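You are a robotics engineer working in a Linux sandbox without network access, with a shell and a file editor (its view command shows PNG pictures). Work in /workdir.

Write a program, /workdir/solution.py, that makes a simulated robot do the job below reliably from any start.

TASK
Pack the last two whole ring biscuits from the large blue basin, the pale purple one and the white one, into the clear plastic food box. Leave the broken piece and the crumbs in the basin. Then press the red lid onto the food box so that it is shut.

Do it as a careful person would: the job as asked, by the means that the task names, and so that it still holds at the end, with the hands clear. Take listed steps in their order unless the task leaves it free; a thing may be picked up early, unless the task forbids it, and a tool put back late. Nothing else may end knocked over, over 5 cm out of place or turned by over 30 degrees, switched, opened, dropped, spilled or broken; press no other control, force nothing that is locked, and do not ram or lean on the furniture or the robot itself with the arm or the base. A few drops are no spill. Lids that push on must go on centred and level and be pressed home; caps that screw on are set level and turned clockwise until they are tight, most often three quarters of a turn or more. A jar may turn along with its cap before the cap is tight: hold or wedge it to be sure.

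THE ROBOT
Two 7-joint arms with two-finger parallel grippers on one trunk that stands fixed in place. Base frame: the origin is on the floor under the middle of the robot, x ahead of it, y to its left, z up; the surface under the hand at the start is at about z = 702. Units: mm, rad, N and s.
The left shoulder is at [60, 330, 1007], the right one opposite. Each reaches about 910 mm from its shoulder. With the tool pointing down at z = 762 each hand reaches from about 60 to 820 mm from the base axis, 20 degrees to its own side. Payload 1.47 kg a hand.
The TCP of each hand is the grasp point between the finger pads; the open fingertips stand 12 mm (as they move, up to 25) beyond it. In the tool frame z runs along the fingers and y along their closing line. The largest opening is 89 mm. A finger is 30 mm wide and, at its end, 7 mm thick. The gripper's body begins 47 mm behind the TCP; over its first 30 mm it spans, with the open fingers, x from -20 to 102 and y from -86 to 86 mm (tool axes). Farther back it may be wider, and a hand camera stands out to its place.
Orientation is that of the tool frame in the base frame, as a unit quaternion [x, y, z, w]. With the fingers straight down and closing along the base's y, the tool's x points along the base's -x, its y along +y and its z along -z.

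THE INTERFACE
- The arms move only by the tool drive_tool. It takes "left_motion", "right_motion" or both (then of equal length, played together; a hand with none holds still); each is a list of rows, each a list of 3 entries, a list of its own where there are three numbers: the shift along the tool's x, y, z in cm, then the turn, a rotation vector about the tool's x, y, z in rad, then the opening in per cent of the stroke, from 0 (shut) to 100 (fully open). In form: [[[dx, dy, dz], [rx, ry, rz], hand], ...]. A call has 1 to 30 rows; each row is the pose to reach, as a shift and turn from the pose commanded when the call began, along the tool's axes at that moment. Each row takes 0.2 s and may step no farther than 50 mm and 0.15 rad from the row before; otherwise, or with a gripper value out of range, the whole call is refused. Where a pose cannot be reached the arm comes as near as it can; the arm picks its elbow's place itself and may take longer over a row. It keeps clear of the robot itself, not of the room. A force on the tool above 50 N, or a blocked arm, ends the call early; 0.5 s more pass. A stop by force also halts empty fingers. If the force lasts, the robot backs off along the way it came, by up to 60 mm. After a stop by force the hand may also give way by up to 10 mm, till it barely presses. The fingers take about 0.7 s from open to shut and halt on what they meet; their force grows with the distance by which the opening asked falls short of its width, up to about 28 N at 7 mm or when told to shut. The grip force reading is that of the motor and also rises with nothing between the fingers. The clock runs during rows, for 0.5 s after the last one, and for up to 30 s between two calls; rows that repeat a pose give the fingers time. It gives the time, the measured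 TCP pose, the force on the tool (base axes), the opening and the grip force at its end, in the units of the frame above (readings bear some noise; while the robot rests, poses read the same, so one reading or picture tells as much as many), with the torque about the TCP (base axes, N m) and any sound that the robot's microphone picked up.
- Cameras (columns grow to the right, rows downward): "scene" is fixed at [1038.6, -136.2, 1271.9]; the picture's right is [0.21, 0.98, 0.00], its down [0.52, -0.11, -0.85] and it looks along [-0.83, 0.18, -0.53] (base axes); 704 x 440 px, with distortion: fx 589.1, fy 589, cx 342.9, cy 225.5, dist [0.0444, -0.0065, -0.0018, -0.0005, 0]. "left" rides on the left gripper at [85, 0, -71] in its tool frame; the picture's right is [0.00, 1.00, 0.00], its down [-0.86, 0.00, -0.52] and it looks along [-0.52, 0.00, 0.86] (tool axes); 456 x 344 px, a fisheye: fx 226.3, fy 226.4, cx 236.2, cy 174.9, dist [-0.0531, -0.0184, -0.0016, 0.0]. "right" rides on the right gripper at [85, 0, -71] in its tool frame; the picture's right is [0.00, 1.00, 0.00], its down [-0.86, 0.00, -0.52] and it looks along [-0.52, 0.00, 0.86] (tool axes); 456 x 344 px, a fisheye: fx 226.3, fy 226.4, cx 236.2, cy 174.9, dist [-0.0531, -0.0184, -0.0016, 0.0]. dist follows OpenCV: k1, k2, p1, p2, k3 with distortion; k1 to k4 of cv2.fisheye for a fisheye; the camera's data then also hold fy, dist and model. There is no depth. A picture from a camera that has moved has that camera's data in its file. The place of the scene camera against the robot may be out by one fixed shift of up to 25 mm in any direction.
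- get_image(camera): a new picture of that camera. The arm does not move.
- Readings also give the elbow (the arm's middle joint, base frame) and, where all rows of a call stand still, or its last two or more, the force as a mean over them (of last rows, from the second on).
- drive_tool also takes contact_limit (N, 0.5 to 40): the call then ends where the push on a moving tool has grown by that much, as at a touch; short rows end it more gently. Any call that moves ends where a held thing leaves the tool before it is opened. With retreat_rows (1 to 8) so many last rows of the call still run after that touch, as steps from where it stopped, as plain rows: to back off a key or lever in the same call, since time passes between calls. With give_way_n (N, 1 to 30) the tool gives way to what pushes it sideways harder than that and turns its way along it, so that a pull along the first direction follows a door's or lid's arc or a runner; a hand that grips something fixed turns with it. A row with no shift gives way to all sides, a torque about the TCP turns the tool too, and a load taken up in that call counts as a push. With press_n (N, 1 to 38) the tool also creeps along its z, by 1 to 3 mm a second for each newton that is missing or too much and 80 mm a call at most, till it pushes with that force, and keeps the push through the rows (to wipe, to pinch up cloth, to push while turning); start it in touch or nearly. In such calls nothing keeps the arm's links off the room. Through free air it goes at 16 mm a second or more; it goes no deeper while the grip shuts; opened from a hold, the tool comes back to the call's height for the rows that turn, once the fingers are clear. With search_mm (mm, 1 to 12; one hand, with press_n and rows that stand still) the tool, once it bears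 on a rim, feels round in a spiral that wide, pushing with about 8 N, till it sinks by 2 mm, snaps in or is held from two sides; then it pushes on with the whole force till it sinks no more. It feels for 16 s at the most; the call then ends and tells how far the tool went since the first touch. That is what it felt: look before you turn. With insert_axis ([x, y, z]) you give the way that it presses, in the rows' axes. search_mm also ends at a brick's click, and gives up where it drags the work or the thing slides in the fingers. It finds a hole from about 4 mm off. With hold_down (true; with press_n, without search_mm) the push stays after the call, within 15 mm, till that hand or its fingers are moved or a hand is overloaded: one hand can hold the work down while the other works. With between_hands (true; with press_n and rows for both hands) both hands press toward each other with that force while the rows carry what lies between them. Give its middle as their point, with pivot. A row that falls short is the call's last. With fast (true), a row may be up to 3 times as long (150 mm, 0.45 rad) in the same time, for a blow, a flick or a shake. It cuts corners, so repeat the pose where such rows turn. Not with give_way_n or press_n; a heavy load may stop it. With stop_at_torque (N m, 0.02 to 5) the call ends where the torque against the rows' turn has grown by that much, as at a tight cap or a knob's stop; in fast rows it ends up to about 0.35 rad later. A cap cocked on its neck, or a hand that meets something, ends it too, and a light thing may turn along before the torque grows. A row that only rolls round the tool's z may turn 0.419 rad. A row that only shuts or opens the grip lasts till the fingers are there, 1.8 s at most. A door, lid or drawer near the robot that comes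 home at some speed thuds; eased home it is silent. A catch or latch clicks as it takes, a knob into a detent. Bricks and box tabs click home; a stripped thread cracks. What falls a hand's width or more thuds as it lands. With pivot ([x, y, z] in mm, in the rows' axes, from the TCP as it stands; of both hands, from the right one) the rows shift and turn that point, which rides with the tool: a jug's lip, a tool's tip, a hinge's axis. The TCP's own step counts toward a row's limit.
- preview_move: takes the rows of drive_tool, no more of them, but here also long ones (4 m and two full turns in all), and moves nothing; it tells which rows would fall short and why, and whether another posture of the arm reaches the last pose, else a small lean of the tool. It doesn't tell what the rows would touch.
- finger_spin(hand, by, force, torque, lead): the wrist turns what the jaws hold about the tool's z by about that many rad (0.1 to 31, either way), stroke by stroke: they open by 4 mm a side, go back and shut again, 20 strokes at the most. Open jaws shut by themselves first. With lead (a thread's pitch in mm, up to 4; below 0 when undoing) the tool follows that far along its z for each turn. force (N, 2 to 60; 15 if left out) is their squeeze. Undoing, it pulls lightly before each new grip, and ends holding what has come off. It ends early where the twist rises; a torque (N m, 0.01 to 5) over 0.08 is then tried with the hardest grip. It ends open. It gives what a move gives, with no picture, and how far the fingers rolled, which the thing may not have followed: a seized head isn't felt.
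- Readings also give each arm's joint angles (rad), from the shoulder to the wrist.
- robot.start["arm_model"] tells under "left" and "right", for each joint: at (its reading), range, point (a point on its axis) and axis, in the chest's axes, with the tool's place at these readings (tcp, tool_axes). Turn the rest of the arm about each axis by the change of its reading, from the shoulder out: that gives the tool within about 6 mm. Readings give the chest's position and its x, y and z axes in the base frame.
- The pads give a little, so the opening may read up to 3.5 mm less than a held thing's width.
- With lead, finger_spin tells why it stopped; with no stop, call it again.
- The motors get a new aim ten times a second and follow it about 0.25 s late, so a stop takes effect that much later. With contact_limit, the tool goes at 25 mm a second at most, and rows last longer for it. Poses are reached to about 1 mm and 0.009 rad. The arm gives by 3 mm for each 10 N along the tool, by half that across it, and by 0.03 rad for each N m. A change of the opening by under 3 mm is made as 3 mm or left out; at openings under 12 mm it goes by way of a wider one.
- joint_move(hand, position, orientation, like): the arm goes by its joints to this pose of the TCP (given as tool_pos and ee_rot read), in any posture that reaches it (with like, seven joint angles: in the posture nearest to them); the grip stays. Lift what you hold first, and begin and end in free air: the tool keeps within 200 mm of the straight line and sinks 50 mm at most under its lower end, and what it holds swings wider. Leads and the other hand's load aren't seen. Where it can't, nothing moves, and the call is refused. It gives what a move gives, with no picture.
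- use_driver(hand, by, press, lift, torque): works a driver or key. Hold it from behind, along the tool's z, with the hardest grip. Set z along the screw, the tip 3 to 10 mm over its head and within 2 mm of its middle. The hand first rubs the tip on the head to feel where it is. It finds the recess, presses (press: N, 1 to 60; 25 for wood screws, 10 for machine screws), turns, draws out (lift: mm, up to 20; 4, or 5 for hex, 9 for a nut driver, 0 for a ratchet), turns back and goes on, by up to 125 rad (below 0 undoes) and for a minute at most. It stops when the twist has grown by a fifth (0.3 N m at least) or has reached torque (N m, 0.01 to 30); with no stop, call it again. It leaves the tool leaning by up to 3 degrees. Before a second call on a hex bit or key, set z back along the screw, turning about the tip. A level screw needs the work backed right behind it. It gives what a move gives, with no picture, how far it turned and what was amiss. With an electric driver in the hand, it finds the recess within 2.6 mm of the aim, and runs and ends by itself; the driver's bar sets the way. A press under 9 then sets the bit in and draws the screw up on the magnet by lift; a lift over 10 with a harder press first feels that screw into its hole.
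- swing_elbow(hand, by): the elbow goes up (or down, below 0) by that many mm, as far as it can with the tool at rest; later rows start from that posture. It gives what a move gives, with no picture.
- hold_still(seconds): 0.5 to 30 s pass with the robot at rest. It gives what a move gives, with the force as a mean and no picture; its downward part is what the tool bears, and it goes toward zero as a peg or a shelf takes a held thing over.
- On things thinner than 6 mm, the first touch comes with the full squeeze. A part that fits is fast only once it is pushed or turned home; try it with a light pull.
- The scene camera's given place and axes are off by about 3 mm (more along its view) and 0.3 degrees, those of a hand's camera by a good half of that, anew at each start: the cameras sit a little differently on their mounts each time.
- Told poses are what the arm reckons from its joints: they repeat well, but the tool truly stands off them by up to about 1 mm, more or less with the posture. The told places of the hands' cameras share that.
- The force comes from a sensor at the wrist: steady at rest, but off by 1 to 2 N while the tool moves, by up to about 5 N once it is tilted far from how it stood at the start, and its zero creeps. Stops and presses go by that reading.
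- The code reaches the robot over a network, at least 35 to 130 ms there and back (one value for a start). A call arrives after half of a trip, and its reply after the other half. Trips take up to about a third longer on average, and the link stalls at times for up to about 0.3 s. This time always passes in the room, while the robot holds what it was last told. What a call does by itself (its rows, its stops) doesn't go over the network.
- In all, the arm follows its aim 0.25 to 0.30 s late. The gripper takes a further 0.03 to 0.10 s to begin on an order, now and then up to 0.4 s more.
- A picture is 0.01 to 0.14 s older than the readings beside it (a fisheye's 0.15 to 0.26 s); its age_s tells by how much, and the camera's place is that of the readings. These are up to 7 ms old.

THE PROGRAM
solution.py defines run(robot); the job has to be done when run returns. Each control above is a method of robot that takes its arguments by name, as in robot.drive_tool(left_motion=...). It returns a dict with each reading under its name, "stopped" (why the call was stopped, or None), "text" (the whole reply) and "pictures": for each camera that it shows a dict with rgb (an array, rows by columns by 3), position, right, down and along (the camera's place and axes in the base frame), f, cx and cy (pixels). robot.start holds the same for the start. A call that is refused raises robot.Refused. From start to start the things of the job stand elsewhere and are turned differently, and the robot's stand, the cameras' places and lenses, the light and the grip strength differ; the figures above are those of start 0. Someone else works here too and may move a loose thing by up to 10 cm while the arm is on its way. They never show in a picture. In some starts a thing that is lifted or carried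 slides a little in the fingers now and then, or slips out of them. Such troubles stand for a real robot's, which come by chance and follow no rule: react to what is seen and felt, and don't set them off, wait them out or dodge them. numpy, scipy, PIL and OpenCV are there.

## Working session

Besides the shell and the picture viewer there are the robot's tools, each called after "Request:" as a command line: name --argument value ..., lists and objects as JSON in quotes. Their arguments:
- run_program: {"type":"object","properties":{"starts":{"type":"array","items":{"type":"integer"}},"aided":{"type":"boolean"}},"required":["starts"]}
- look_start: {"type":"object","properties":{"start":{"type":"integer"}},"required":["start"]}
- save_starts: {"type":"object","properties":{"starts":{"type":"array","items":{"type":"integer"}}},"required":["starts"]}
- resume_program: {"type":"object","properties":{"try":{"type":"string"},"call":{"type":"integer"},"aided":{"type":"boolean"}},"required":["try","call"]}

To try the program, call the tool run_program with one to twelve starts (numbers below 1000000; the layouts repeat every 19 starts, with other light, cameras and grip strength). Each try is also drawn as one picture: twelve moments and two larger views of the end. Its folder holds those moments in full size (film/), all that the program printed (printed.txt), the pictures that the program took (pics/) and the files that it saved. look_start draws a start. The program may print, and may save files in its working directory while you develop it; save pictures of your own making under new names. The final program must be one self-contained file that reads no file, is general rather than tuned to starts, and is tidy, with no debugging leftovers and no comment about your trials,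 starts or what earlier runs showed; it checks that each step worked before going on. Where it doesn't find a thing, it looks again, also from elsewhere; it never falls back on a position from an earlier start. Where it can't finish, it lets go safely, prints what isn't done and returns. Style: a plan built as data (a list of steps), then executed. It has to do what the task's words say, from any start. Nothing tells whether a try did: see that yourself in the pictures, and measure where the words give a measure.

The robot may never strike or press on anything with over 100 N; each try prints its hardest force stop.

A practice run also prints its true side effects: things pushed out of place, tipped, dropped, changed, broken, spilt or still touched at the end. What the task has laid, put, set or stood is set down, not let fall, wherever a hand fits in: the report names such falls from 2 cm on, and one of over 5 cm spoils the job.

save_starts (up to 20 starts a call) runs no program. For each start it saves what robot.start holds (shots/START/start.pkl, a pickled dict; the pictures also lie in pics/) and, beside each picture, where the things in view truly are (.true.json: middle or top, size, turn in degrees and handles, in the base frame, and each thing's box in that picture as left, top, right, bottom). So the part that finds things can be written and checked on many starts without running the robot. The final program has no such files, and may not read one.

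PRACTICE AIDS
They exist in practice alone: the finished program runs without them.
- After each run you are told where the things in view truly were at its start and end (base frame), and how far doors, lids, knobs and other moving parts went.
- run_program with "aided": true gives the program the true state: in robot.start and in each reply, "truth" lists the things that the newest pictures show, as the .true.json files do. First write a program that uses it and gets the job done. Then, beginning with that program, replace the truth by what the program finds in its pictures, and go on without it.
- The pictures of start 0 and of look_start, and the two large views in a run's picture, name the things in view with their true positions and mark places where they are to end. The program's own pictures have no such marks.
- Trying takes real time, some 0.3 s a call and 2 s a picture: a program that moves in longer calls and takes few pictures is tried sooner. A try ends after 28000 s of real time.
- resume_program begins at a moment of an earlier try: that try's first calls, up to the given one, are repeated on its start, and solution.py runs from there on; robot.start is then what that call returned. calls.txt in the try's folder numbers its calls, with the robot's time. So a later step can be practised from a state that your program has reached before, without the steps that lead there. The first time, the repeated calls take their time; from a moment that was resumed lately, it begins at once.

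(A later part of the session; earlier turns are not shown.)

```bash
cd /workdir && cat src/50_find.py src/60_hand.py
```

```text
# ---------------------------------------------------------------- finding the things

BOX = Shape(Outline(162, 90, 24), [(0.7, 0), (0, -1), (0, -3)], View.brightness)
LID = Shape(Outline(169.6, 98, 30), [(4, 0), (2.5, -0.3), (1.2, -1.2), (0.3, -2.5), (0, -4), (0, -17)],
            View.redness)
BASIN = Outline(291, 191, 40)
BASIN_FLOOR = Outline(178, 116, 14)
TABLE = 702
BOX_TOP = TABLE + 61
BASIN_TOP = TABLE + 83
LID_HEIGHT = 27
LID_ON_BOX = BOX_TOP + 8.3
PANEL_DEPTH = 4
RING_RADIUS = 17
LID_GUESSES = [(TABLE + LID_HEIGHT, "x", 0), (LID_ON_BOX, "x", 0)] + [
    (z, axis, lean) for z in (BOX_TOP - 5, BOX_TOP + 20) for lean in (25, -25, 50, -50) for axis in "xy"]
ON_LEVEL = (10, 10, 2, 0, 0, 6)


def is_sound(fit, in_sight=0.6):
    return fit.support > 0.72 and fit.in_sight > in_sight


def find_box(view):
    """The box's rim: its outline is swept over a top view, and the best matches are fitted."""
    step = 2.0
    grid = level_grid(view.tool.p, 340, BOX_TOP, step)
    top, seen = view.sample(np.log(view.brightness() + 0.2), grid)
    coloured, _ = view.sample(view.is_red() | view.is_light_blue(), grid)
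    top = cv2.GaussianBlur(top, (0, 0), 0.8)
    slope = np.dstack(np.gradient(top)[::-1])
    slope *= (seen / (np.linalg.norm(slope, axis=2) + 0.04))[..., None]
    allowed = cv2.blur(coloured, (25, 25)) < 0.5
    points, normals = BOX.outline.samples(step)
    matches = []
    for yaw in np.arange(-90, 90, 3.0):
        axes = turn("z", yaw)
        kernel = np.zeros((91, 91, 2), np.float32)
        for inset, weight in ((0, -1.0), (6, 0.6)):
            cells = np.round((points - inset * normals) @ axes.T / step).astype(int) + 45
            np.add.at(kernel, (cells[:, 1], cells[:, 0]), weight * (normals @ axes.T)[:, :2] / len(points))
        score = allowed * sum(cv2.filter2D(slope[..., k], -1, kernel[..., k], borderType=cv2.BORDER_CONSTANT)
                              for k in (0, 1))
        cell = np.unravel_index(score.argmax(), score.shape)
        matches.append((score[cell], yaw, cell))
    fits = [fit_shape([view], BOX, level_pose(grid[cell], yaw), ON_LEVEL, (4, 2, 1.5))
            for score, yaw, cell in sorted(matches)[-2:] if score > 0.5]
    return max(filter(is_sound, fits), key=lambda fit: fit.support, default=None)


def patches(view, mask, z, smallest):
    """The mask's patches in a top view, largest first, as (pose, length, width, area)."""
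    step = 2.0
    grid = level_grid(view.tool.p, 450, z, step)
    top, seen = view.sample(mask, grid)
    top = cv2.morphologyEx(((top > 0.5) & seen).astype(np.uint8), cv2.MORPH_OPEN, np.ones((3, 3), np.uint8))
    contours, _ = cv2.findContours(top, cv2.RETR_EXTERNAL, cv2.CHAIN_APPROX_SIMPLE)
    found = []
    for contour in sorted(contours, key=cv2.contourArea, reverse=True):
        area = cv2.contourArea(contour) * step ** 2
        if area > smallest:
            middle, (a, b), angle = cv2.minAreaRect(contour)
            pose = level_pose(grid[0, 0] + step * at_height(middle, 0), wrap(angle + 90 * (a < b), 180))
            found.append((pose, step * max(a, b), step * min(a, b), area))
    return found


def find_basin(view):
    for green_share in (0.56, 0.6, 0.52, 0.64):
        for pose, length, width, _ in patches(view, view.is_light_blue(green_share), BASIN_TOP - 2, 30000):
            if np.all(np.abs([length, width] - 2 * BASIN.half) < 20):
                return pose.at_height(BASIN_TOP)
    return None


def spot_lid(view):
    """A rough, level pose of the nearest red patch that could be the lid."""
    likely = [pose for pose, length, width, area in patches(view, view.is_red(), TABLE + LID_HEIGHT, 5000)
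              if 110 < length < 300 and width > 50 and area > 0.65 * length * width]
    return min(likely, key=lambda pose: flat_distance(pose.p, view.tool.p), default=None)


def fit_lid(views, rough):
    """The lid's full pose: flat on the table if that fits, else the best of other heights and leans."""
    fits = []
    for z, axis, lean in LID_GUESSES:
        ray = rough.p - views[0].camera.p
        guess = Pose(rough.p + ray * (z - rough.p[2]) / ray[2], rough.R @ turn(axis, lean))
        fits.append(fit_shape(views, LID, guess, (15, 15, 15, 10, 10, 10), (14, 8, 4, 2, 1.5)))
        if fits[-1].support > 0.88:
            break
    return max(fits, key=lambda fit: fit.support)


Ring = namedtuple("Ring", "point score purple")


def is_whole_ring(rgb, pale, apart):
    """Pale all the way round a darker hole, and of no strong colour; apart is the distance from its middle."""
    body = (apart > 8) & (apart < 14)
    ground = np.median(pale[(apart > RING_RADIUS + 2) & (apart < RING_RADIUS + 6)])
    level = (pale - ground) / max(np.median(pale[body]) - ground, 1e-3)
    colour = rgb[body].mean(axis=0)
    return np.mean(level[body] > 0.5) > 0.935 and level[apart < 6].min() < 0.8 and colour.min() > 0.55 * colour.max()


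def find_rings(view, middle, reach, z):
    """The whole rings near a point, the clearest first."""
    border = RING_RADIUS + 7
    grid = level_grid(middle, reach + border, z, 1.0)
    rgb, seen = view.sample(view.rgb, grid)
    rgb = cv2.GaussianBlur(rgb, (0, 0), 1.0)
    pale = np.log(np.minimum(rgb[..., 0], rgb[..., 2]) + 15)
    size = len(pale) - 2 * border
    angles = np.linspace(0, 2 * np.pi, 24, endpoint=False)

    def circle(image, radius):
        corners = border + np.round(radius * np.c_[np.sin(angles), np.cos(angles)]).astype(int)
        return np.array([image[i:i + size, j:j + size] for i, j in corners])

    body = (circle(pale, 10) + circle(pale, 12.5)) / 2
    around = circle(pale, RING_RADIUS + 4)
    closed = np.sort(body, axis=0)[2] - np.median(around, axis=0)
    free = np.sort(body - around, axis=0)[5]
    score = np.minimum(closed, free) * circle(seen, RING_RADIUS).all(axis=0)
    score = np.pad(cv2.GaussianBlur(score, (0, 0), 1.0), border)
    rings = []
    while score.max() > MIN_RING_SCORE:
        best = float(score.max())
        apart = np.linalg.norm(grid - grid[np.unravel_index(score.argmax(), score.shape)], axis=2)
        if is_whole_ring(rgb, pale, apart):
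            weight = np.maximum(score - 0.6 * best, 0) * (apart < 7)
            r, g, b = rgb[(apart > 8) & (apart < 13)].mean(axis=0)
            rings.append(Ring(np.tensordot(weight, grid, 2) / weight.sum(), best, float((r + b) / (2 * g))))
        score[apart < 22] = 0
    return rings


# ---------------------------------------------------------------- moving a hand

class Trouble(Exception):
    """A step has not worked."""


class Link:
    """Calls the robot, and keeps its newest readings and what it has heard."""

    def __init__(self, robot):
        self.robot = robot
        self.readings = robot.start
        self.heard = []

    def call(self, control, **arguments):
        try:
            reply = getattr(self.robot, control)(**arguments)
        except self.robot.Refused as refusal:
            raise Trouble(f"{control} was refused: {refusal}") from refusal
        if "left_tool_pos" in reply:
            self.readings = reply
        if reply.get("heard"):
            self.heard.append(str(reply["heard"]))
        dbg_call(control, arguments, reply)  #D
        return reply


class Hand:
    STROKE = 88.8
    SAFE_HEIGHT = BASIN_TOP + 45

    def __init__(self, link, side):
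        self.link = link
        self.side = side
        self.sign = 1 if side == "left" else -1
        self.shoulder = np.array(link.readings["arm_model"][side]["point"][0], float)
        self.asked = self.STROKE
        self.mount = Pose()

    def reading(self, name):
        return self.link.readings[f"{self.side}_{name}"]

    @property
    def pose(self):
        return Pose(self.reading("tool_pos"), Rotation.from_quat(self.reading("ee_rot")).as_matrix())

    def holds(self):
        return self.reading("width") > max(self.asked, 1.0) and self.reading("grip_force") > 1.2

    def bearing(self, point):
        return float(np.degrees(np.arctan2(point[1] - self.shoulder[1], point[0] - self.shoulder[0])))

    def wrist(self, pose):
        """How far the last joint is wound at this pose; its stops are near 0 and 360."""
        m = pose.R @ FINGERS_DOWN
        yaw = np.degrees(np.arctan2(m[1, 0] - m[0, 1], m[0, 0] + m[1, 1]))
        return (self.sign * (yaw - self.bearing(pose.p)) + 10) % 360 - 10

    def yaw_for(self, point, wrist):
        return self.bearing(point) + self.sign * wrist

    def can_turn_to(self, pose):
        return 25 < self.wrist(pose) < 325

    def path(self, goal, pace, start=None):
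        """Eased poses to the goal, turning the way that keeps off the wrist's stops."""
        start = start or self.pose
        swing = self.yaw_for(goal.p, self.wrist(goal)) - self.yaw_for(start.p, self.wrist(start))
        unswung = Pose(goal.p, turn("z", -swing) @ goal.R)
        angle = np.hypot(swing, start.angle_to(unswung))
        count = int(1.3 * max(np.linalg.norm(goal.p - start.p) / pace, angle / 7.5)) + 1
        ticks = (np.arange(count) + 0.5) / count
        speed = np.minimum(0.2, np.minimum(ticks, 1 - ticks))
        poses = []
        for share in np.cumsum(speed) / speed.sum():
            between = start.toward(unswung, share)
            poses.append(Pose(between.p, turn("z", share * swing) @ between.R))
        return poses

    def drive(self, steps, **options):
        """One call; steps are poses relative to the tool. Returns why it stopped, if it did."""
        opening = float(np.clip(100 * self.asked / self.STROKE, 0, 100))
        rows = [[(s.p / 10).tolist(), Rotation.from_matrix(s.R).as_rotvec().tolist(), opening] for s in steps]
        return self.link.call("drive_tool", **{f"{self.side}_motion": rows}, **options)["stopped"]

    def follow(self, poses, **options):
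        start = self.pose
        while poses:
            count = next((k for k, pose in enumerate(poses[:30]) if k and start.angle_to(pose) > 165), 30)
            leg, poses = poses[:count], poses[count:]
            stopped = self.drive([start.inverse() @ pose for pose in leg], **options)
            if stopped:
                return stopped
            start = leg[-1]
        return None

    def go_through(self, poses, **options):
        stopped = self.follow(poses + poses[-1:], **options)
        if stopped:
            raise Trouble(stopped)
        if np.linalg.norm(self.pose.p - poses[-1].p) > 6 or self.pose.angle_to(poses[-1]) > 3:
            raise Trouble(f"the {self.side} hand fell short of {poses[-1].p.round()}")

    def move(self, goal, pace=35, **options):
        self.go_through(self.path(goal, pace), **options)

    def rise(self):
        if self.pose.p[2] < self.SAFE_HEIGHT - 3:
            self.move(self.pose.at_height(self.SAFE_HEIGHT), pace=20)

    def travel(self, goal):
        """Go up, across above the things on the table, and down."""
        self.rise()
        self.move(goal.at_height(max(goal.p[2], self.SAFE_HEIGHT)))
        if goal.p[2] < self.SAFE_HEIGHT:
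            self.move(goal, pace=5, contact_limit=6)

    def touch(self, goal, force=2.0):
        """Creep toward the goal; True if something was met on the way."""
        start = self.pose
        count = int(np.linalg.norm(goal.p - start.p) / 0.9) + 1
        poses = [start.toward(goal, (k + 1) / count) for k in range(count)]
        return bool(self.follow(poses, contact_limit=force))

    def set_opening(self, opening):
        self.asked = opening
        self.drive([Pose()] * 2)

    def look(self):
        self.link.call("hold_still", seconds=0.5)
        picture = self.link.call("get_image", camera=self.side)["pictures"][self.side]
        dbg_pic(self, picture)  #D
        return View(picture, self.pose, max(self.reading("width"), 0), self.mount)

    def viewpoint(self, point, distance, wrist):
        """The tool's pose that shows a point from that far above, clear of the fingers."""
        tool = tool_down(point, self.yaw_for(point, wrist))
        return tool @ Pose(np.array([0.33 * distance, 0, -distance]) - CAMERA_SEAT)

    def look_at(self, point, distance, wrist=None):
        wrist = np.clip(self.wrist(self.pose) if wrist is None else wrist, 35, 315)
        self.travel(self.viewpoint(point, distance, wrist))
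        return self.look()

    def lookouts(self):
        """High poses that together show this hand's part of the table; the first is its rest."""
        points = [(x, self.sign * y, TABLE + 290) for x, y in LOOKOUTS]
        return [tool_down(point, self.yaw_for(point, 35)) for point in points]

    def straighten(self, pose):
        """Take up the working posture, elbow up, at a pose in free air."""
        self.link.call("joint_move", hand=self.side, position=pose.p.tolist(),
                       orientation=Rotation.from_matrix(pose.R).as_quat().tolist(), like=ELBOW_UP)

    def rest(self):
        pose = self.lookouts()[0]
        if np.linalg.norm(self.pose.p - pose.p) > 6:
            self.travel(pose)
            self.straighten(pose)
```

```bash
cd /workdir && cat src/70_job.py src/90_plan.py; cat dev/dbg.py dev/build.sh dev/s.sh
```

```text
# ---------------------------------------------------------------- the job

RING_OPENING = 46
PINCH_LEAN = 14
PINCH_OPENING = 27
RIM_WIDTH = 12.8
SKIRT_DEPTH = 17

# The lid fits too closely to be lowered straight on. One end tab, and then the far
# side's skirt, are hooked over the box to draw it into line before the lid is levelled.
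HOOKING = [
    # rows, along, across, height, dip of the end, dip of the side
    (0, 5.0, 5.0, 28, 4, 0),
    (7, 5.0, 5.0, 18, 4, 0),
    (6, -4.0, 5.0, 18, 4, 0),
    (6, -5.0, 5.0, 14, 0, 3),
    (2, -3.6, 5.0, 14, 0, 3),
    (6, -3.6, 5.0, 11, 0, 10),
    (5, -3.6, -2.0, 11, 0, 10),
    (3, -3.6, -3.0, 8, 0, 7),
    (2, -2.4, -3.4, 7, 0, 6),
    (2, -4.8, -3.8, 6, 0, 5),
    (2, -2.4, -4.2, 5, 0, 4),
    (2, -4.8, -4.6, 4, 0, 3),
    (2, -2.4, -5.0, 3, 0, 2),
    (2, -3.6, -5.0, 2, 0, 0),
    (9, -3.6, -5.0, -6, 0, 0),
]


def hooking_way(side):
    """The lid's poses relative to its seat while it is hooked on, held by that side."""
    table = np.array(HOOKING, float)
    ends = np.cumsum(table[:, 0])
    poses = []
    for row in range(int(ends[-1]) + 1):
        along, across, height, end_dip, side_dip = (np.interp(row, ends, column) for column in table.T[1:])
        skirt = Pose((along, -side * across, height - SKIRT_DEPTH), turn("y", end_dip) @ turn("x", side * side_dip))
        poses.append(skirt @ Pose(SKIRT_DEPTH * UP))
    return poses


def pinch_on_lid(side, facing, opening, inner_tip):
    """The tool's pose in the lid's frame, astride the raised rim of a long side.

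    The hand leans outward, so that the outer fingertip bears on the skirt while
    the inner one stands on the sunken panel, inner_tip from the lid's middle.
    """
    axes = turn("x", -side * PINCH_LEAN) @ turn("z", facing) @ FINGERS_DOWN
    outward = axes[:, 1] * np.sign(axes[1, 1]) * side
    tip = np.array([0, side * inner_tip, -PANEL_DEPTH])
    return Pose(tip + outward * opening / 2 - axes[:, 2] * finger_reach(opening), axes)


class Job:
    def __init__(self, robot):
        self.link = Link(robot)
        self.left = Hand(self.link, "left")
        self.right = Hand(self.link, "right")
        self.box = self.basin = self.lid = None
        self.ring_grip = None

    # ---- looking

    def search(self, hand, finder, name):
        """What the finder sees from where the hand is, or else from one of its lookouts."""
        for lookout in [None] + hand.lookouts()[::-1]:
            if lookout:
                hand.travel(lookout)
            found = finder(hand.look())
            if found:
                return found
        raise Trouble(f"the {name} is not in sight")

    def see_box(self, hand, wrist=None):
        """Find the box afresh from close above it, and return that view."""
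        for _ in range(3):
            view = hand.look_at(self.box.p, 160, wrist)
            fit = find_box(view)
            if fit and flat_distance(fit.pose.p, self.box.p) < 20:
                self.box = fit.pose
                dbg("box", fit)  #D
                return view
            self.box = (fit or self.search(hand, find_box, "food box")).pose
        raise Trouble("the food box cannot be measured")

    def see_basin(self):
        if self.basin:
            self.left.travel(self.left.viewpoint(self.basin.p, 260, 40))
        self.basin = self.search(self.left, find_basin, "basin")

    def see_lid(self):
        """Find the lid afresh from two sides."""
        hand = self.right
        for _ in range(3):
            self.lid = self.lid or self.search(hand, spot_lid, "lid")
            first = hand.look_at(self.lid.p, 200)
            rough = spot_lid(first)
            if rough:
                hand.travel(hand.viewpoint(rough.p, 200, hand.wrist(hand.pose)).shifted((0, -50, 0)))
                fit = fit_lid([first, hand.look()], rough)
                dbg("lid", fit)  #D
                if is_sound(fit):
                    self.lid = fit.pose
                    return
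            self.lid = rough
        raise Trouble("the lid cannot be measured")

    def ground(self, points, margin):
        """The height of the table, basin or box under each point, with these grown by a margin."""
        local = self.basin.inverse()(points)
        wall = np.interp(BASIN_FLOOR.outside_by(local) + margin, [0, 14], [TABLE, BASIN_TOP])
        height = np.where(BASIN.outside_by(local) < margin, wall, TABLE)
        on_box = BOX.outline.outside_by(self.box.inverse()(points)) < margin
        return np.where(on_box, np.maximum(height, BOX_TOP), height)

    def room(self, points):
        """The sideways room that these points have, up to 8 mm; below 0 if they would collide."""
        free = [m for m in range(-6, 9, 2) if np.all(np.maximum(points[:, 2], TABLE) >= self.ground(points, m))]
        return max(free, default=-20)

    # ---- getting ready

    def ready_arms(self):
        for hand in (self.left, self.right):
            hand.straighten(hand.lookouts()[1])

    def survey(self):
        self.see_basin()
        self.lid = self.search(self.right, spot_lid, "lid")
        self.left.rest()
        self.box = self.search(self.right, find_box, "food box").pose

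    def calibrate(self, side, wrists):
        """Learn how the camera sits on its hand from views of the box at several turns."""
        hand, other = (self.left, self.right) if side == "left" else (self.right, self.left)
        other.rest()
        views = [self.see_box(hand, wrist) for wrist in wrists]
        fit = fit_shape(views, BOX, self.box.at_height(BOX_TOP), (10, 10, 0, 0, 0, 5),
                        mount_freedom=(2, 2, 2, 0.2, 0.2, 0.2))
        dbg("box", fit)  #D
        if not is_sound(fit):
            raise Trouble("the views of the box disagree")
        hand.mount = hand.mount @ fit.mount

    # ---- the biscuits

    def is_in_box(self, point):
        return BOX.outline.outside_by(self.box.inverse()(point)) < -15

    def packed_rings(self):
        view = self.see_box(self.left)
        rings = [r for r in find_rings(view, self.box.p, 80, TABLE + 14) if self.is_in_box(r.point)]
        dbg("packed", rings)  #D
        return rings

    def loose_ring(self):
        """A whole ring in the basin, the purple one first, or else one on the table nearby."""
        self.see_basin()
        between = (self.basin.p + self.box.p) / 2
        spots = [self.basin.p, between, between + (90, 0, 0), between - (70, 0, 0),
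                 self.box.p + (90, -50, 0), self.box.p + (-30, -80, 0)]
        for spot in spots:
            view = self.left.look_at(at_height(spot, TABLE), 215, 60)
            rings = [r for r in find_rings(view, spot, 130, TABLE + 13) if not self.is_in_box(r.point)]
            dbg("rings", rings)  #D
            if rings:
                return max(rings, key=lambda ring: ring.purple), view
        raise Trouble("no loose ring biscuit is in sight")

    def choose_ring_grip(self, ring, view):
        """The tool's pose relative to the ring's foot that best clears walls, crumbs and the other ring."""
        foot = at_height(ring.point, TABLE + 3)
        grid = level_grid(foot, 50, TABLE + 8, 2.0)
        pale, _ = view.sample(view.rgb.min(axis=2), grid)
        apart = np.linalg.norm((grid - foot)[..., :2], axis=2)
        clutter = grid[(apart > RING_RADIUS + 4) & (pale > 0.75 * np.median(pale[apart < 13]))]
        hull = hand_hull(RING_OPENING)

        def merit(grip):
            tool = grip.shifted(foot)
            near = np.abs(tool.inverse()(clutter))
            trodden = np.sum((near[:, 0] < 18) & (near[:, 1] < RING_OPENING / 2 + 10))
            return (self.room(tool(hull)) - min(trodden, 15) * 0.4 - (180 - tool.tilt) * 0.25
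                    - abs(self.left.wrist(tool) - 90) * 0.008)

        grips = []
        for pitch in (0, 10, 18):
            tip = (1.5 + 12 * np.sin(np.radians(pitch))) * UP
            grips += [tool_down(tip, yaw, pitch) @ Pose((pitch * 0.3, 0, -finger_reach(2 * RING_RADIUS)))
                      for yaw in range(0, 360, 10)]
        grip = max((g for g in grips if self.left.can_turn_to(g.shifted(foot))), key=merit)
        dbg("grip", (merit(grip), self.room(grip.shifted(foot)(hull)), 180 - grip.tilt, self.left.wrist(grip.shifted(foot))))  #D
        return grip

    def squeeze_ring(self):
        """Close in small steps until the grip is just firm enough."""
        hand = self.left
        opening = 2 * RING_RADIUS - 1.8
        while opening > 2 * RING_RADIUS - 8:
            hand.set_opening(opening)
            force = hand.reading("grip_force")
            dbg("squeeze", (opening, hand.reading("width"), force))  #D
            if force > 3.5:
                return
            hand.set_opening(opening + 5)
            opening -= (5.5 - force) / 4
        hand.set_opening(RING_OPENING)
        raise Trouble("the fingers closed on nothing")

    def pick_ring(self):
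        hand = self.left
        ring, view = self.loose_ring()
        self.ring_grip = self.choose_ring_grip(ring, view)
        hand.asked = RING_OPENING
        hand.travel(self.ring_grip.shifted(at_height(ring.point, TABLE + 45)))
        closer = find_rings(hand.look(), ring.point, 14, TABLE + 13)
        dbg("rings", closer)  #D
        if not closer or flat_distance(closer[0].point, ring.point) > 8:
            raise Trouble("the ring is no longer where it was seen")
        grip = self.ring_grip.shifted(at_height(closer[0].point, TABLE + 3))
        hand.move(grip.shifted(16 * UP), pace=5, contact_limit=4)
        hand.touch(grip.shifted(-8 * UP))
        dbg("floor", hand.pose.p - grip.p)  #D
        if hand.pose.p[2] > grip.p[2] + 2:
            raise Trouble("the fingers stopped above the ring")
        hand.move(hand.pose.shifted(2 * UP))
        self.squeeze_ring()
        hand.rise()

    def place_ring(self, packed):
        """Set the held ring down in the freer half of the box, the jaws along the box."""
        hand = self.left

        def release_pose():
            feet = [at_height(self.box((x, 0, 0)), TABLE + 4) for x in (-23, 23)]
            foot = max(feet, key=lambda f: min([flat_distance(f, self.box(p)) for p in packed], default=f[0]))
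            turns = [level_pose(foot, self.box.yaw + yaw - self.ring_grip.yaw) for yaw in (90, 270)]
            return min((t @ self.ring_grip for t in turns if hand.can_turn_to(t @ self.ring_grip)),
                       key=lambda pose: abs(hand.wrist(pose) - hand.wrist(hand.pose)))

        for _ in range(4):
            aim = release_pose()
            hand.travel(aim.at_height(hand.SAFE_HEIGHT))
            found = self.search(hand, find_box, "food box").pose
            self.box = level_pose(found.p, self.box.yaw + wrap(found.yaw - self.box.yaw, 180))
            dbg("box", self.box)  #D
            if flat_distance(release_pose().p, aim.p) < 10:
                break
        if not hand.holds():
            raise Trouble("the ring slipped from the fingers")
        goal = release_pose()
        hand.travel(goal.shifted(18 * UP))
        touched = hand.touch(goal.shifted(-6 * UP))
        dbg("set", (hand.pose.p - goal.p, hand.reading("grip_force")))  #D
        if not touched:
            raise Trouble("the ring met no floor")
        hand.set_opening(hand.reading("width") + 5)
        hand.rise()

    def pack_ring(self, count):
        """Bring the number of whole rings in the box up to count."""
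        hand = self.left
        hand.rise()
        if not hand.holds():
            hand.asked = hand.STROKE
        packed = [self.box.inverse()(ring.point) for ring in self.packed_rings()]
        if len(packed) >= count:
            return
        if not hand.holds():
            self.pick_ring()
        self.place_ring(packed)
        hand.asked = hand.STROKE
        if len(self.packed_rings()) < count:
            raise Trouble("the ring is not seen in the box")

    # ---- the lid

    def choose_pinch(self):
        """The lid's side to pinch, the hand's facing, and the lid's yaw on the box."""
        hand, hull = self.right, hand_hull(PINCH_OPENING)

        def merit(choice):
            side, facing, yaw = choice
            pinch = pinch_on_lid(side, facing, PINCH_OPENING, 32)
            take, lay = self.lid @ pinch, level_pose(at_height(self.box.p, LID_ON_BOX), yaw) @ pinch
            if not (hand.can_turn_to(take) and hand.can_turn_to(lay)):
                return -np.inf
            return (self.room(take(hull)) + self.room(lay(hull)) - abs(hand.wrist(take) - hand.wrist(lay)) / 45
                    - abs(hand.wrist(take) - 120) / 200 - flat_distance(lay.p, hand.shoulder) / 60
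                    - (180 - take.tilt) / 10)

        return max(((side, facing, self.box.yaw + half) for side in (-1, 1) for facing in (0, 180)
                    for half in (0, 180)), key=merit)

    def pinch_lid(self, side, facing):
        hand = self.right
        astride = pinch_on_lid(side, facing, PINCH_OPENING, 32)
        hand.asked = PINCH_OPENING
        hand.travel(self.lid @ astride.shifted(25 * UP))
        fit = fit_shape([hand.look()], LID, self.lid, (8, 8, 1, 1, 1, 4))
        dbg("lid", fit)  #D
        if not is_sound(fit):
            raise Trouble("the lid is no longer where it was seen")
        self.lid = fit.pose
        hand.move(self.lid @ astride.shifted(7 * UP), pace=5, contact_limit=4)
        hand.touch(self.lid @ astride.shifted(-4 * UP))
        sunk = self.lid.inverse()(hand.pose.p)[2] - astride.p[2]
        closing = pinch_on_lid(side, facing, RIM_WIDTH, 36.5).shifted((sunk + 0.5) * UP)
        hand.asked = RIM_WIDTH + 3
        hand.move(self.lid @ closing, pace=1.5)
        hand.set_opening(0)
        dbg("pinch", (sunk, hand.reading("width"), hand.reading("grip_force")))  #D
        if abs(hand.reading("width") - RIM_WIDTH) > 3:
            raise Trouble("the fingers missed the lid's rim")

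    def lid_in_hand(self, expected):
        """The lid's pose in the tool's frame, as the hand's camera sees it now."""
        view = self.right.look()
        fit = fit_shape([view], LID, view.tool @ expected, (5, 5, 5, 5, 5, 5), (12, 8, 4, 2, 1.5))
        dbg("lid", fit)  #D
        if not (self.right.holds() and is_sound(fit, 0.5)):
            raise Trouble("the lid has slipped")
        return view.tool.inverse() @ fit.pose

    def carry_lid(self, held, goal):
        """Take the held lid to the goal, only as high as the things on its way require."""
        hand = self.right
        underside = held(np.vstack([LID.base, LID.base / 2]) - LID_HEIGHT * UP)
        way = hand.path(goal @ held.inverse(), 15)
        lifts = [np.max(self.ground(pose(underside), 8) - pose(underside)[:, 2]) + 8 for pose in way]
        heights = np.maximum.accumulate([pose.p[2] + lift for pose, lift in zip(way, lifts)])
        poses = [hand.pose]
        for k, pose in enumerate(way):
            z = max(height - 10 * max(ahead - 2, 0) for ahead, height in enumerate(heights[k:]))
            if z > poses[-1].p[2] + 12:
                poses += hand.path(poses[-1].at_height(z), 10, poses[-1])
            poses.append(pose.at_height(z))
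        hand.go_through(poses[1:])

    def lay_lid(self):
        hand = self.right
        self.let_go(hand)
        self.left.rest()
        self.see_lid()
        side, facing, yaw = self.choose_pinch()
        pinch = pinch_on_lid(side, facing, RIM_WIDTH, 36.5)
        self.see_box(hand, hand.wrist(level_pose(self.box.p, yaw) @ pinch))
        self.pinch_lid(side, facing)
        seat = level_pose(self.box.p + (LID_ON_BOX - BOX_TOP) * UP, yaw + wrap(self.box.yaw - yaw, 180))
        held = hand.pose.inverse() @ self.lid
        self.lid = None
        self.carry_lid(held, seat)
        way = [seat.shifted(2 * UP) @ pose for pose in hooking_way(side)]
        for _ in range(2):
            held = self.lid_in_hand(held)
            hand.move(way[0] @ held.inverse(), pace=4, contact_limit=4)
        touched = hand.follow([pose @ held.inverse() for pose in way[1:]], contact_limit=2)
        dbg("down", seat.inverse() @ hand.pose @ held)  #D
        laid = hand.pose @ self.lid_in_hand(held)
        hand.set_opening(RIM_WIDTH + 8)
        hand.rise()
        self.lid = laid

    def press_lid(self):
        hand = self.right
        hand.asked = hand.STROKE
        self.see_lid()
        hand.asked = 0
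        panel = self.lid((0, 0, finger_reach(0) - PANEL_DEPTH))
        above = min((tool_down(panel, self.lid.yaw + half) for half in (0, 180)),
                    key=lambda pose: abs(hand.wrist(pose) - 175))
        hand.travel(above.shifted(8 * UP))
        self.link.heard.clear()
        hand.touch(above.shifted(-12 * UP))
        dbg("touch", hand.pose.p)  #D
        hand.drive([Pose()] * 15, press_n=26)
        dbg("pressed", hand.pose.p)  #D
        hand.drive([Pose((0, 0, -4 * k)) for k in range(1, 6)])
        if not any("snap" in sound for sound in self.link.heard):
            raise Trouble("the lid did not snap")

    # ---- ending

    def let_go(self, hand):
        """Set down whatever the hand holds, where it is, and lift the hand clear."""
        if hand.holds():
            hand.touch(hand.pose.at_height(TABLE + 20))
            hand.set_opening(hand.reading("width") + 6)
        hand.rise()
        hand.asked = hand.STROKE

    def withdraw(self):
        for hand in (self.left, self.right):
            self.let_go(hand)
            hand.rest()


Step = namedtuple("Step", "aim action arguments tries")

PLAN = [
    Step("bring the arms into their working posture", Job.ready_arms, {}, 2),
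    Step("find the basin, the lid and the box", Job.survey, {}, 2),
    Step("calibrate the right camera", Job.calibrate, {"side": "right", "wrists": (45, 120, 195)}, 3),
    Step("calibrate the left camera", Job.calibrate, {"side": "left", "wrists": (195, 120, 45)}, 3),
    Step("pack the first ring biscuit", Job.pack_ring, {"count": 1}, 4),
    Step("pack the second ring biscuit", Job.pack_ring, {"count": 2}, 4),
    Step("lay the lid on the box", Job.lay_lid, {}, 3),
    Step("press the lid shut", Job.press_lid, {}, 1),
    Step("take the hands away", Job.withdraw, {}, 3),
]


def attempt(job, step):
    for _ in range(step.tries):
        try:
            dbg("STEP", (step.aim, job.link.readings["time_s"]))  #D
            step.action(job, **step.arguments)
            return True
        except Trouble as trouble:
            print(f"Trying to {step.aim}: {trouble}")
            dbg("TROUBLE", str(trouble))  #D
    return False


def run(robot):
    job = Job(robot)
    for number, step in enumerate(PLAN):
        if not attempt(job, step):
            attempt(job, PLAN[-1])
            print("Not done: " + "; ".join(s.aim for s in PLAN[number:-1] or [step]))
            return
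    print("Done: both ring biscuits are in the food box, and its lid has snapped shut.")


import pickle
_D = dict(n=0, truth=None, log=open("log.txt", "w"))
def _w(*a):
    print(_D["n"], *a, file=_D["log"], flush=True)
def dbg_call(control, arguments, reply):
    _D["n"] += 1
    if control == "get_image":
        _D["truth"] = reply.get("truth")
        for t in _D["truth"] or []:
            if not all(k in t for k in ("size", "centre", "yaw", "tilt")): continue
            key = (t["name"], tuple(t["size"])); old = _D.setdefault(key, t)
            if np.linalg.norm(np.subtract(t["centre"], old["centre"])) > 3.5:
                _w("MOVED", t["name"], _f(old["centre"], 0), old["yaw"], "->", _f(t["centre"], 0), t["yaw"], "t", t["tilt"]); _D[key] = t
    if reply.get("heard"): _w("HEARD", reply["heard"])
    if reply.get("stopped") and "changed by as much" not in reply["stopped"]: _w("STOP", reply["stopped"][:90])
def dbg_pic(hand, picture):
    pickle.dump(dict(pic=picture, truth=_D["truth"], mount=(hand.mount.p, hand.mount.R), st={k: v for k, v in hand.link.readings.items() if k not in ("pictures", "truth")}), open(f"v{_D['n']:03d}.pkl", "wb"))
def _f(a, n=1): return "[" + " ".join(f"{x:.{n}f}" for x in np.ravel(a)) + "]"
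def dbg(tag, x):
    tr = [t for t in _D["truth"] or [] if t["name"] == {"box": "food box", "lid": "lid", "rings": "ring biscuit", "packed": "ring biscuit"}.get(tag)]
    tr = " ".join(f"| T {_f(t['centre'], 0)} {t['yaw']:.0f} t{t['tilt']}" for t in tr)
    if isinstance(x, Fit):
        m = f"mount {_f(x.mount.p)} {_f(Rotation.from_matrix(x.mount.R).as_rotvec(degrees=True), 2)}" if x.mount.p.any() else ""
        _w(tag, _f(x.pose.p), f"yaw {x.pose.yaw:.1f} tilt {x.pose.tilt:.1f} s{x.support:.2f} v{x.in_sight:.2f}", m, tr)
    elif isinstance(x, Pose): _w(tag, _f(x.p), f"yaw {x.yaw:.1f} tilt {x.tilt:.1f}", tr)
    elif tag in ("rings", "packed"): _w(tag, *[f"{_f(r.point[:2])} s{r.score:.2f} p{r.purple:.2f}" for r in x], tr)
    elif isinstance(x, tuple): _w(tag, *[a if isinstance(a, str) else _f(a) for a in x])
    else: _w(tag, x if isinstance(x, str) else _f(x))

_run = run
def run(robot):
    import traceback
    try: _run(robot)
    except Exception:
        _w("TROUBLE CRASH", traceback.format_exc())
#!/bin/bash
cd /workdir
if [ "$1" = final ]; then cat src/*.py | grep -v '#D$' > solution.py; else cat src/*.py dev/dbg.py $1 > solution.py; fi
python3 -m py_compile solution.py && wc -l solution.py
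#!/bin/bash
# summary of the last N runs
for d in $(ls -d /workdir/runs/* | tail -$1); do echo "== $(basename $d)"; grep -E "${2:-TROUBLE|STOP|HEARD}" $d/log.txt | cut -c1-${3:-170}; tail -2 $d/printed.txt | grep -v -E "^Done|^Trying" | cut -c1-200; done
```

View /workdir/start0/pics/000_scene.png

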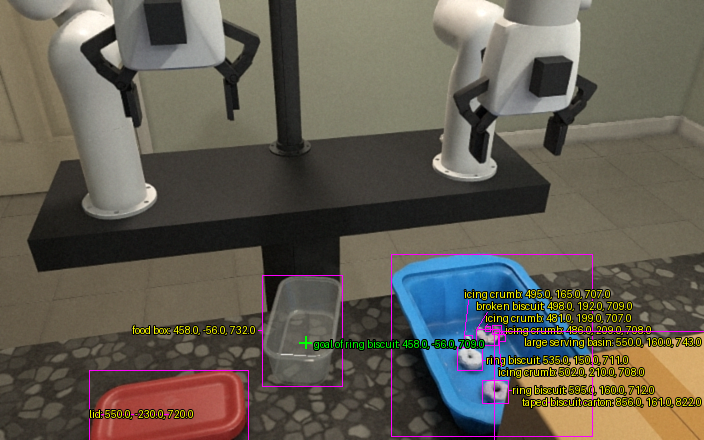

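```bash
cd /workdir && ls runs | tail -20; cat runs/021_start4/log.txt | cut -c1-200; cat runs/021_start4/printed.txt | tail; ls dev
```

```text
020_start4
020_start5
020_start7
020_start8
020_start9
021_start0
021_start1
021_start14
021_start2
021_start3
021_start4
021_start5
021_start8
022_start3
023_start3
024_start3
025_start3
026_start3
027_start3
028_start3
0 STEP bring the arms into their working posture [0.0]
2 STEP find the basin, the lid and the box [3.1]
10 STEP calibrate the right camera [9.9]
13 box [535.2 46.3 761.7] yaw -19.9 tilt 0.0 s0.90 v1.00  | T [537 47 732] -20 t0
16 box [534.4 47.7 761.7] yaw -19.8 tilt 0.0 s0.94 v1.00  | T [537 47 732] -20 t0
19 box [535.3 48.8 761.9] yaw -19.9 tilt 0.0 s0.98 v1.00  | T [537 47 732] -20 t0
19 box [535.7 47.5 763.0] yaw -19.9 tilt 0.0 s0.94 v1.00 mount [0.8 1.0 -0.9] [0.02 0.13 0.06] | T [537 47 732] -20 t0
19 STEP calibrate the left camera [25.5]
24 box [536.9 46.9 762.0] yaw -19.9 tilt 0.0 s0.97 v1.00  | T [537 47 732] -20 t0
27 box [537.1 47.0 762.3] yaw -19.9 tilt 0.0 s0.92 v1.00  | T [537 47 732] -20 t0
30 box [537.3 46.5 762.0] yaw -20.0 tilt 0.0 s0.94 v1.00  | T [537 47 732] -20 t0
30 box [537.0 46.7 763.0] yaw -19.9 tilt 0.0 s0.94 v1.00 mount [0.3 0.3 -1.0] [-0.01 -0.02 -0.02] | T [537 47 732] -20 t0
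30 STEP pack the first ring biscuit [49.9]
33 box [537.2 46.6 763.1] yaw -20.0 tilt 0.0 s0.94 v1.00  | T [537 47 732] -20 t0
33 packed | T [595 260 712] -90 t0 | T [535 250 711] -90 t0
39 rings [534.5 251.0] s0.65 p1.01 [596.5 259.9] s0.43 p1.10 | T [595 260 712] -90 t0 | T [535 250 711] -90 t0
39 grip [7.5] [8.0] [0.0] [27.4]
43 rings [596.7 260.3] s0.49 p1.10 | T [595 260 712] -90 t0 | T [535 250 711] -90 t0
45 floor [0.9 -0.1 -2.6]
47 squeeze [32.2] [33.1] [1.2]
49 squeeze [31.1] [33.1] [4.3]
53 MOVED ring biscuit [595 260 712] -90.0 -> [558 37 811] -36.0 t 0
53 box [536.2 46.7 763.4] yaw -19.7 tilt 0.0 | T [537 47 732] -20 t0
56 set [-0.4 -0.4 -0.6] [4.0]
61 MOVED ring biscuit [558 37 811] -36.0 -> [557 36 713] -36.0 t 0
61 box [536.9 47.0 763.4] yaw -19.7 tilt 0.0 s0.98 v1.00  | T [537 47 732] -20 t0
61 packed [557.6 37.6] s0.29 p1.08 | T [557 36 713] -36 t0 | T [535 250 711] -90 t0
61 STEP pack the second ring biscuit [104.2]
64 box [537.1 46.7 762.9] yaw -19.9 tilt 0.0 s0.91 v1.00  | T [537 47 732] -20 t0
64 packed [557.5 37.1] s0.28 p1.08 | T [557 36 713] -36 t0 | T [535 250 711] -90 t0
70 rings [534.5 251.0] s0.65 p1.01 | T [557 36 713] -36 t0 | T [535 250 711] -90 t0
70 grip [5.5] [8.0] [10.0] [89.3]
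74 rings [534.2 251.4] s0.61 p1.01 | T [557 36 713] -36 t0 | T [535 250 711] -90 t0
76 floor [0.1 -0.0 -2.8]
78 squeeze [32.2] [32.9] [2.4]
80 squeeze [31.4] [32.9] [2.7]
82 squeeze [30.7] [32.9] [5.3]
86 MOVED ring biscuit [535 250 711] -90.0 -> [516 53 804] -95.0 t 3
86 box [537.1 47.0 763.3] yaw -20.0 tilt 0.0 | T [537 47 732] -20 t0
89 set [0.3 -0.0 3.5] [3.7]
94 MOVED ring biscuit [516 53 804] -95.0 -> [515 54 712] -95.0 t 0
94 box [536.8 46.4 763.1] yaw -20.0 tilt 0.0 s0.90 v1.00  | T [537 47 732] -20 t0
94 packed [514.9 54.7] s0.33 p1.00 [557.2 36.9] s0.30 p1.08 | T [557 36 713] -36 t0 | T [515 54 712] -95 t0
94 STEP lay the lid on the box [160.1]
102 lid [548.9 -129.4 731.5] yaw -89.9 tilt 1.7 s1.00 v1.00  | T [550 -130 720] -90 t0
105 box [535.7 47.4 762.6] yaw -19.9 tilt 0.0 s0.93 v1.00  | T [537 47 732] -20 t0
109 lid [549.1 -129.4 730.9] yaw -89.9 tilt 1.1 s1.00 v0.86  | T [550 -130 720] -90 t0
113 pinch [-3.5] [12.7] [28.3]
114 STOP stopped in row 6 (right hand): the held thing left the tool; the commanded pose is now the
114 TROUBLE stopped in row 6 (right hand): the held thing left the tool; the commanded pose is now the measured one
114 STEP lay the lid on the box [195.4]
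117 MOVED lid [550 -130 720] -90.0 -> [544 -131 720] -90.0 t 0
123 lid [542.6 -129.5 731.3] yaw -90.0 tilt 0.6 s1.00 v0.91  | T [544 -131 720] -90 t0
126 box [535.8 47.2 762.7] yaw -19.9 tilt 0.0 s0.92 v1.00  | T [537 47 732] -20 t0
130 lid [542.9 -129.8 730.7] yaw -89.7 tilt 1.0 s1.00 v0.86  | T [544 -131 720] -90 t0
134 pinch [-3.1] [12.5] [27.7]
137 MOVED lid [544 -131 720] -90.0 -> [538 46 789] -20.0 t 2
137 lid [536.2 46.0 799.2] yaw -20.3 tilt 1.1 s1.00 v0.71  | T [538 46 789] -20 t2
140 MOVED lid [538 46 789] -20.0 -> [544 50 792] -20.0 t 5
140 lid [543.0 49.8 802.7] yaw -19.9 tilt 5.2 s1.00 v0.71  | T [544 50 792] -20 t5
143 down [-2.5 -5.0 1.7] yaw -0.1 tilt 0.3 
145 MOVED ring biscuit [557 36 713] -36.0 -> [552 31 713] -36.0 t 0
145 MOVED food box [537 47 732] -20.0 -> [533 42 733] -20.0 t 0
145 MOVED ring biscuit [515 54 712] -95.0 -> [511 49 713] -95.0 t 0
145 MOVED lid [544 50 792] -20.0 -> [532 42 763] -20.0 t 1
145 lid [530.9 42.5 773.5] yaw -20.1 tilt 0.4 s1.00 v0.72  | T [532 42 763] -20 t1
147 STEP press the lid shut [251.6]
153 lid [530.4 42.9 773.4] yaw -20.0 tilt 0.8 s0.99 v0.98  | T [532 42 763] -20 t0
157 HEARD snap
157 touch [530.4 42.8 790.7]
158 pressed [534.2 45.6 790.2]
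159 STEP take the hands away [276.9]
Trying to lay the lid on the box: stopped in row 6 (right hand): the held thing left the tool; the commanded pose is now the measured one
Done: both ring biscuits are in the food box, and its lid has snapped shut.
a.jpg
build.sh
common.py
dbg.py
j.py
lib0.py
m_left.jpg
m_right.jpg
m_scene.jpg
mont.py
patches.pkl
s.sh
t1.py
t2.py
t3.py
t4.py
t5.py
t_lid.py
t_rings.py
t_rings2.py
t_rings3.py
t_rings4.py
v.py
x_press.py
x_ring.py
x_seat.py
x_short.py
```

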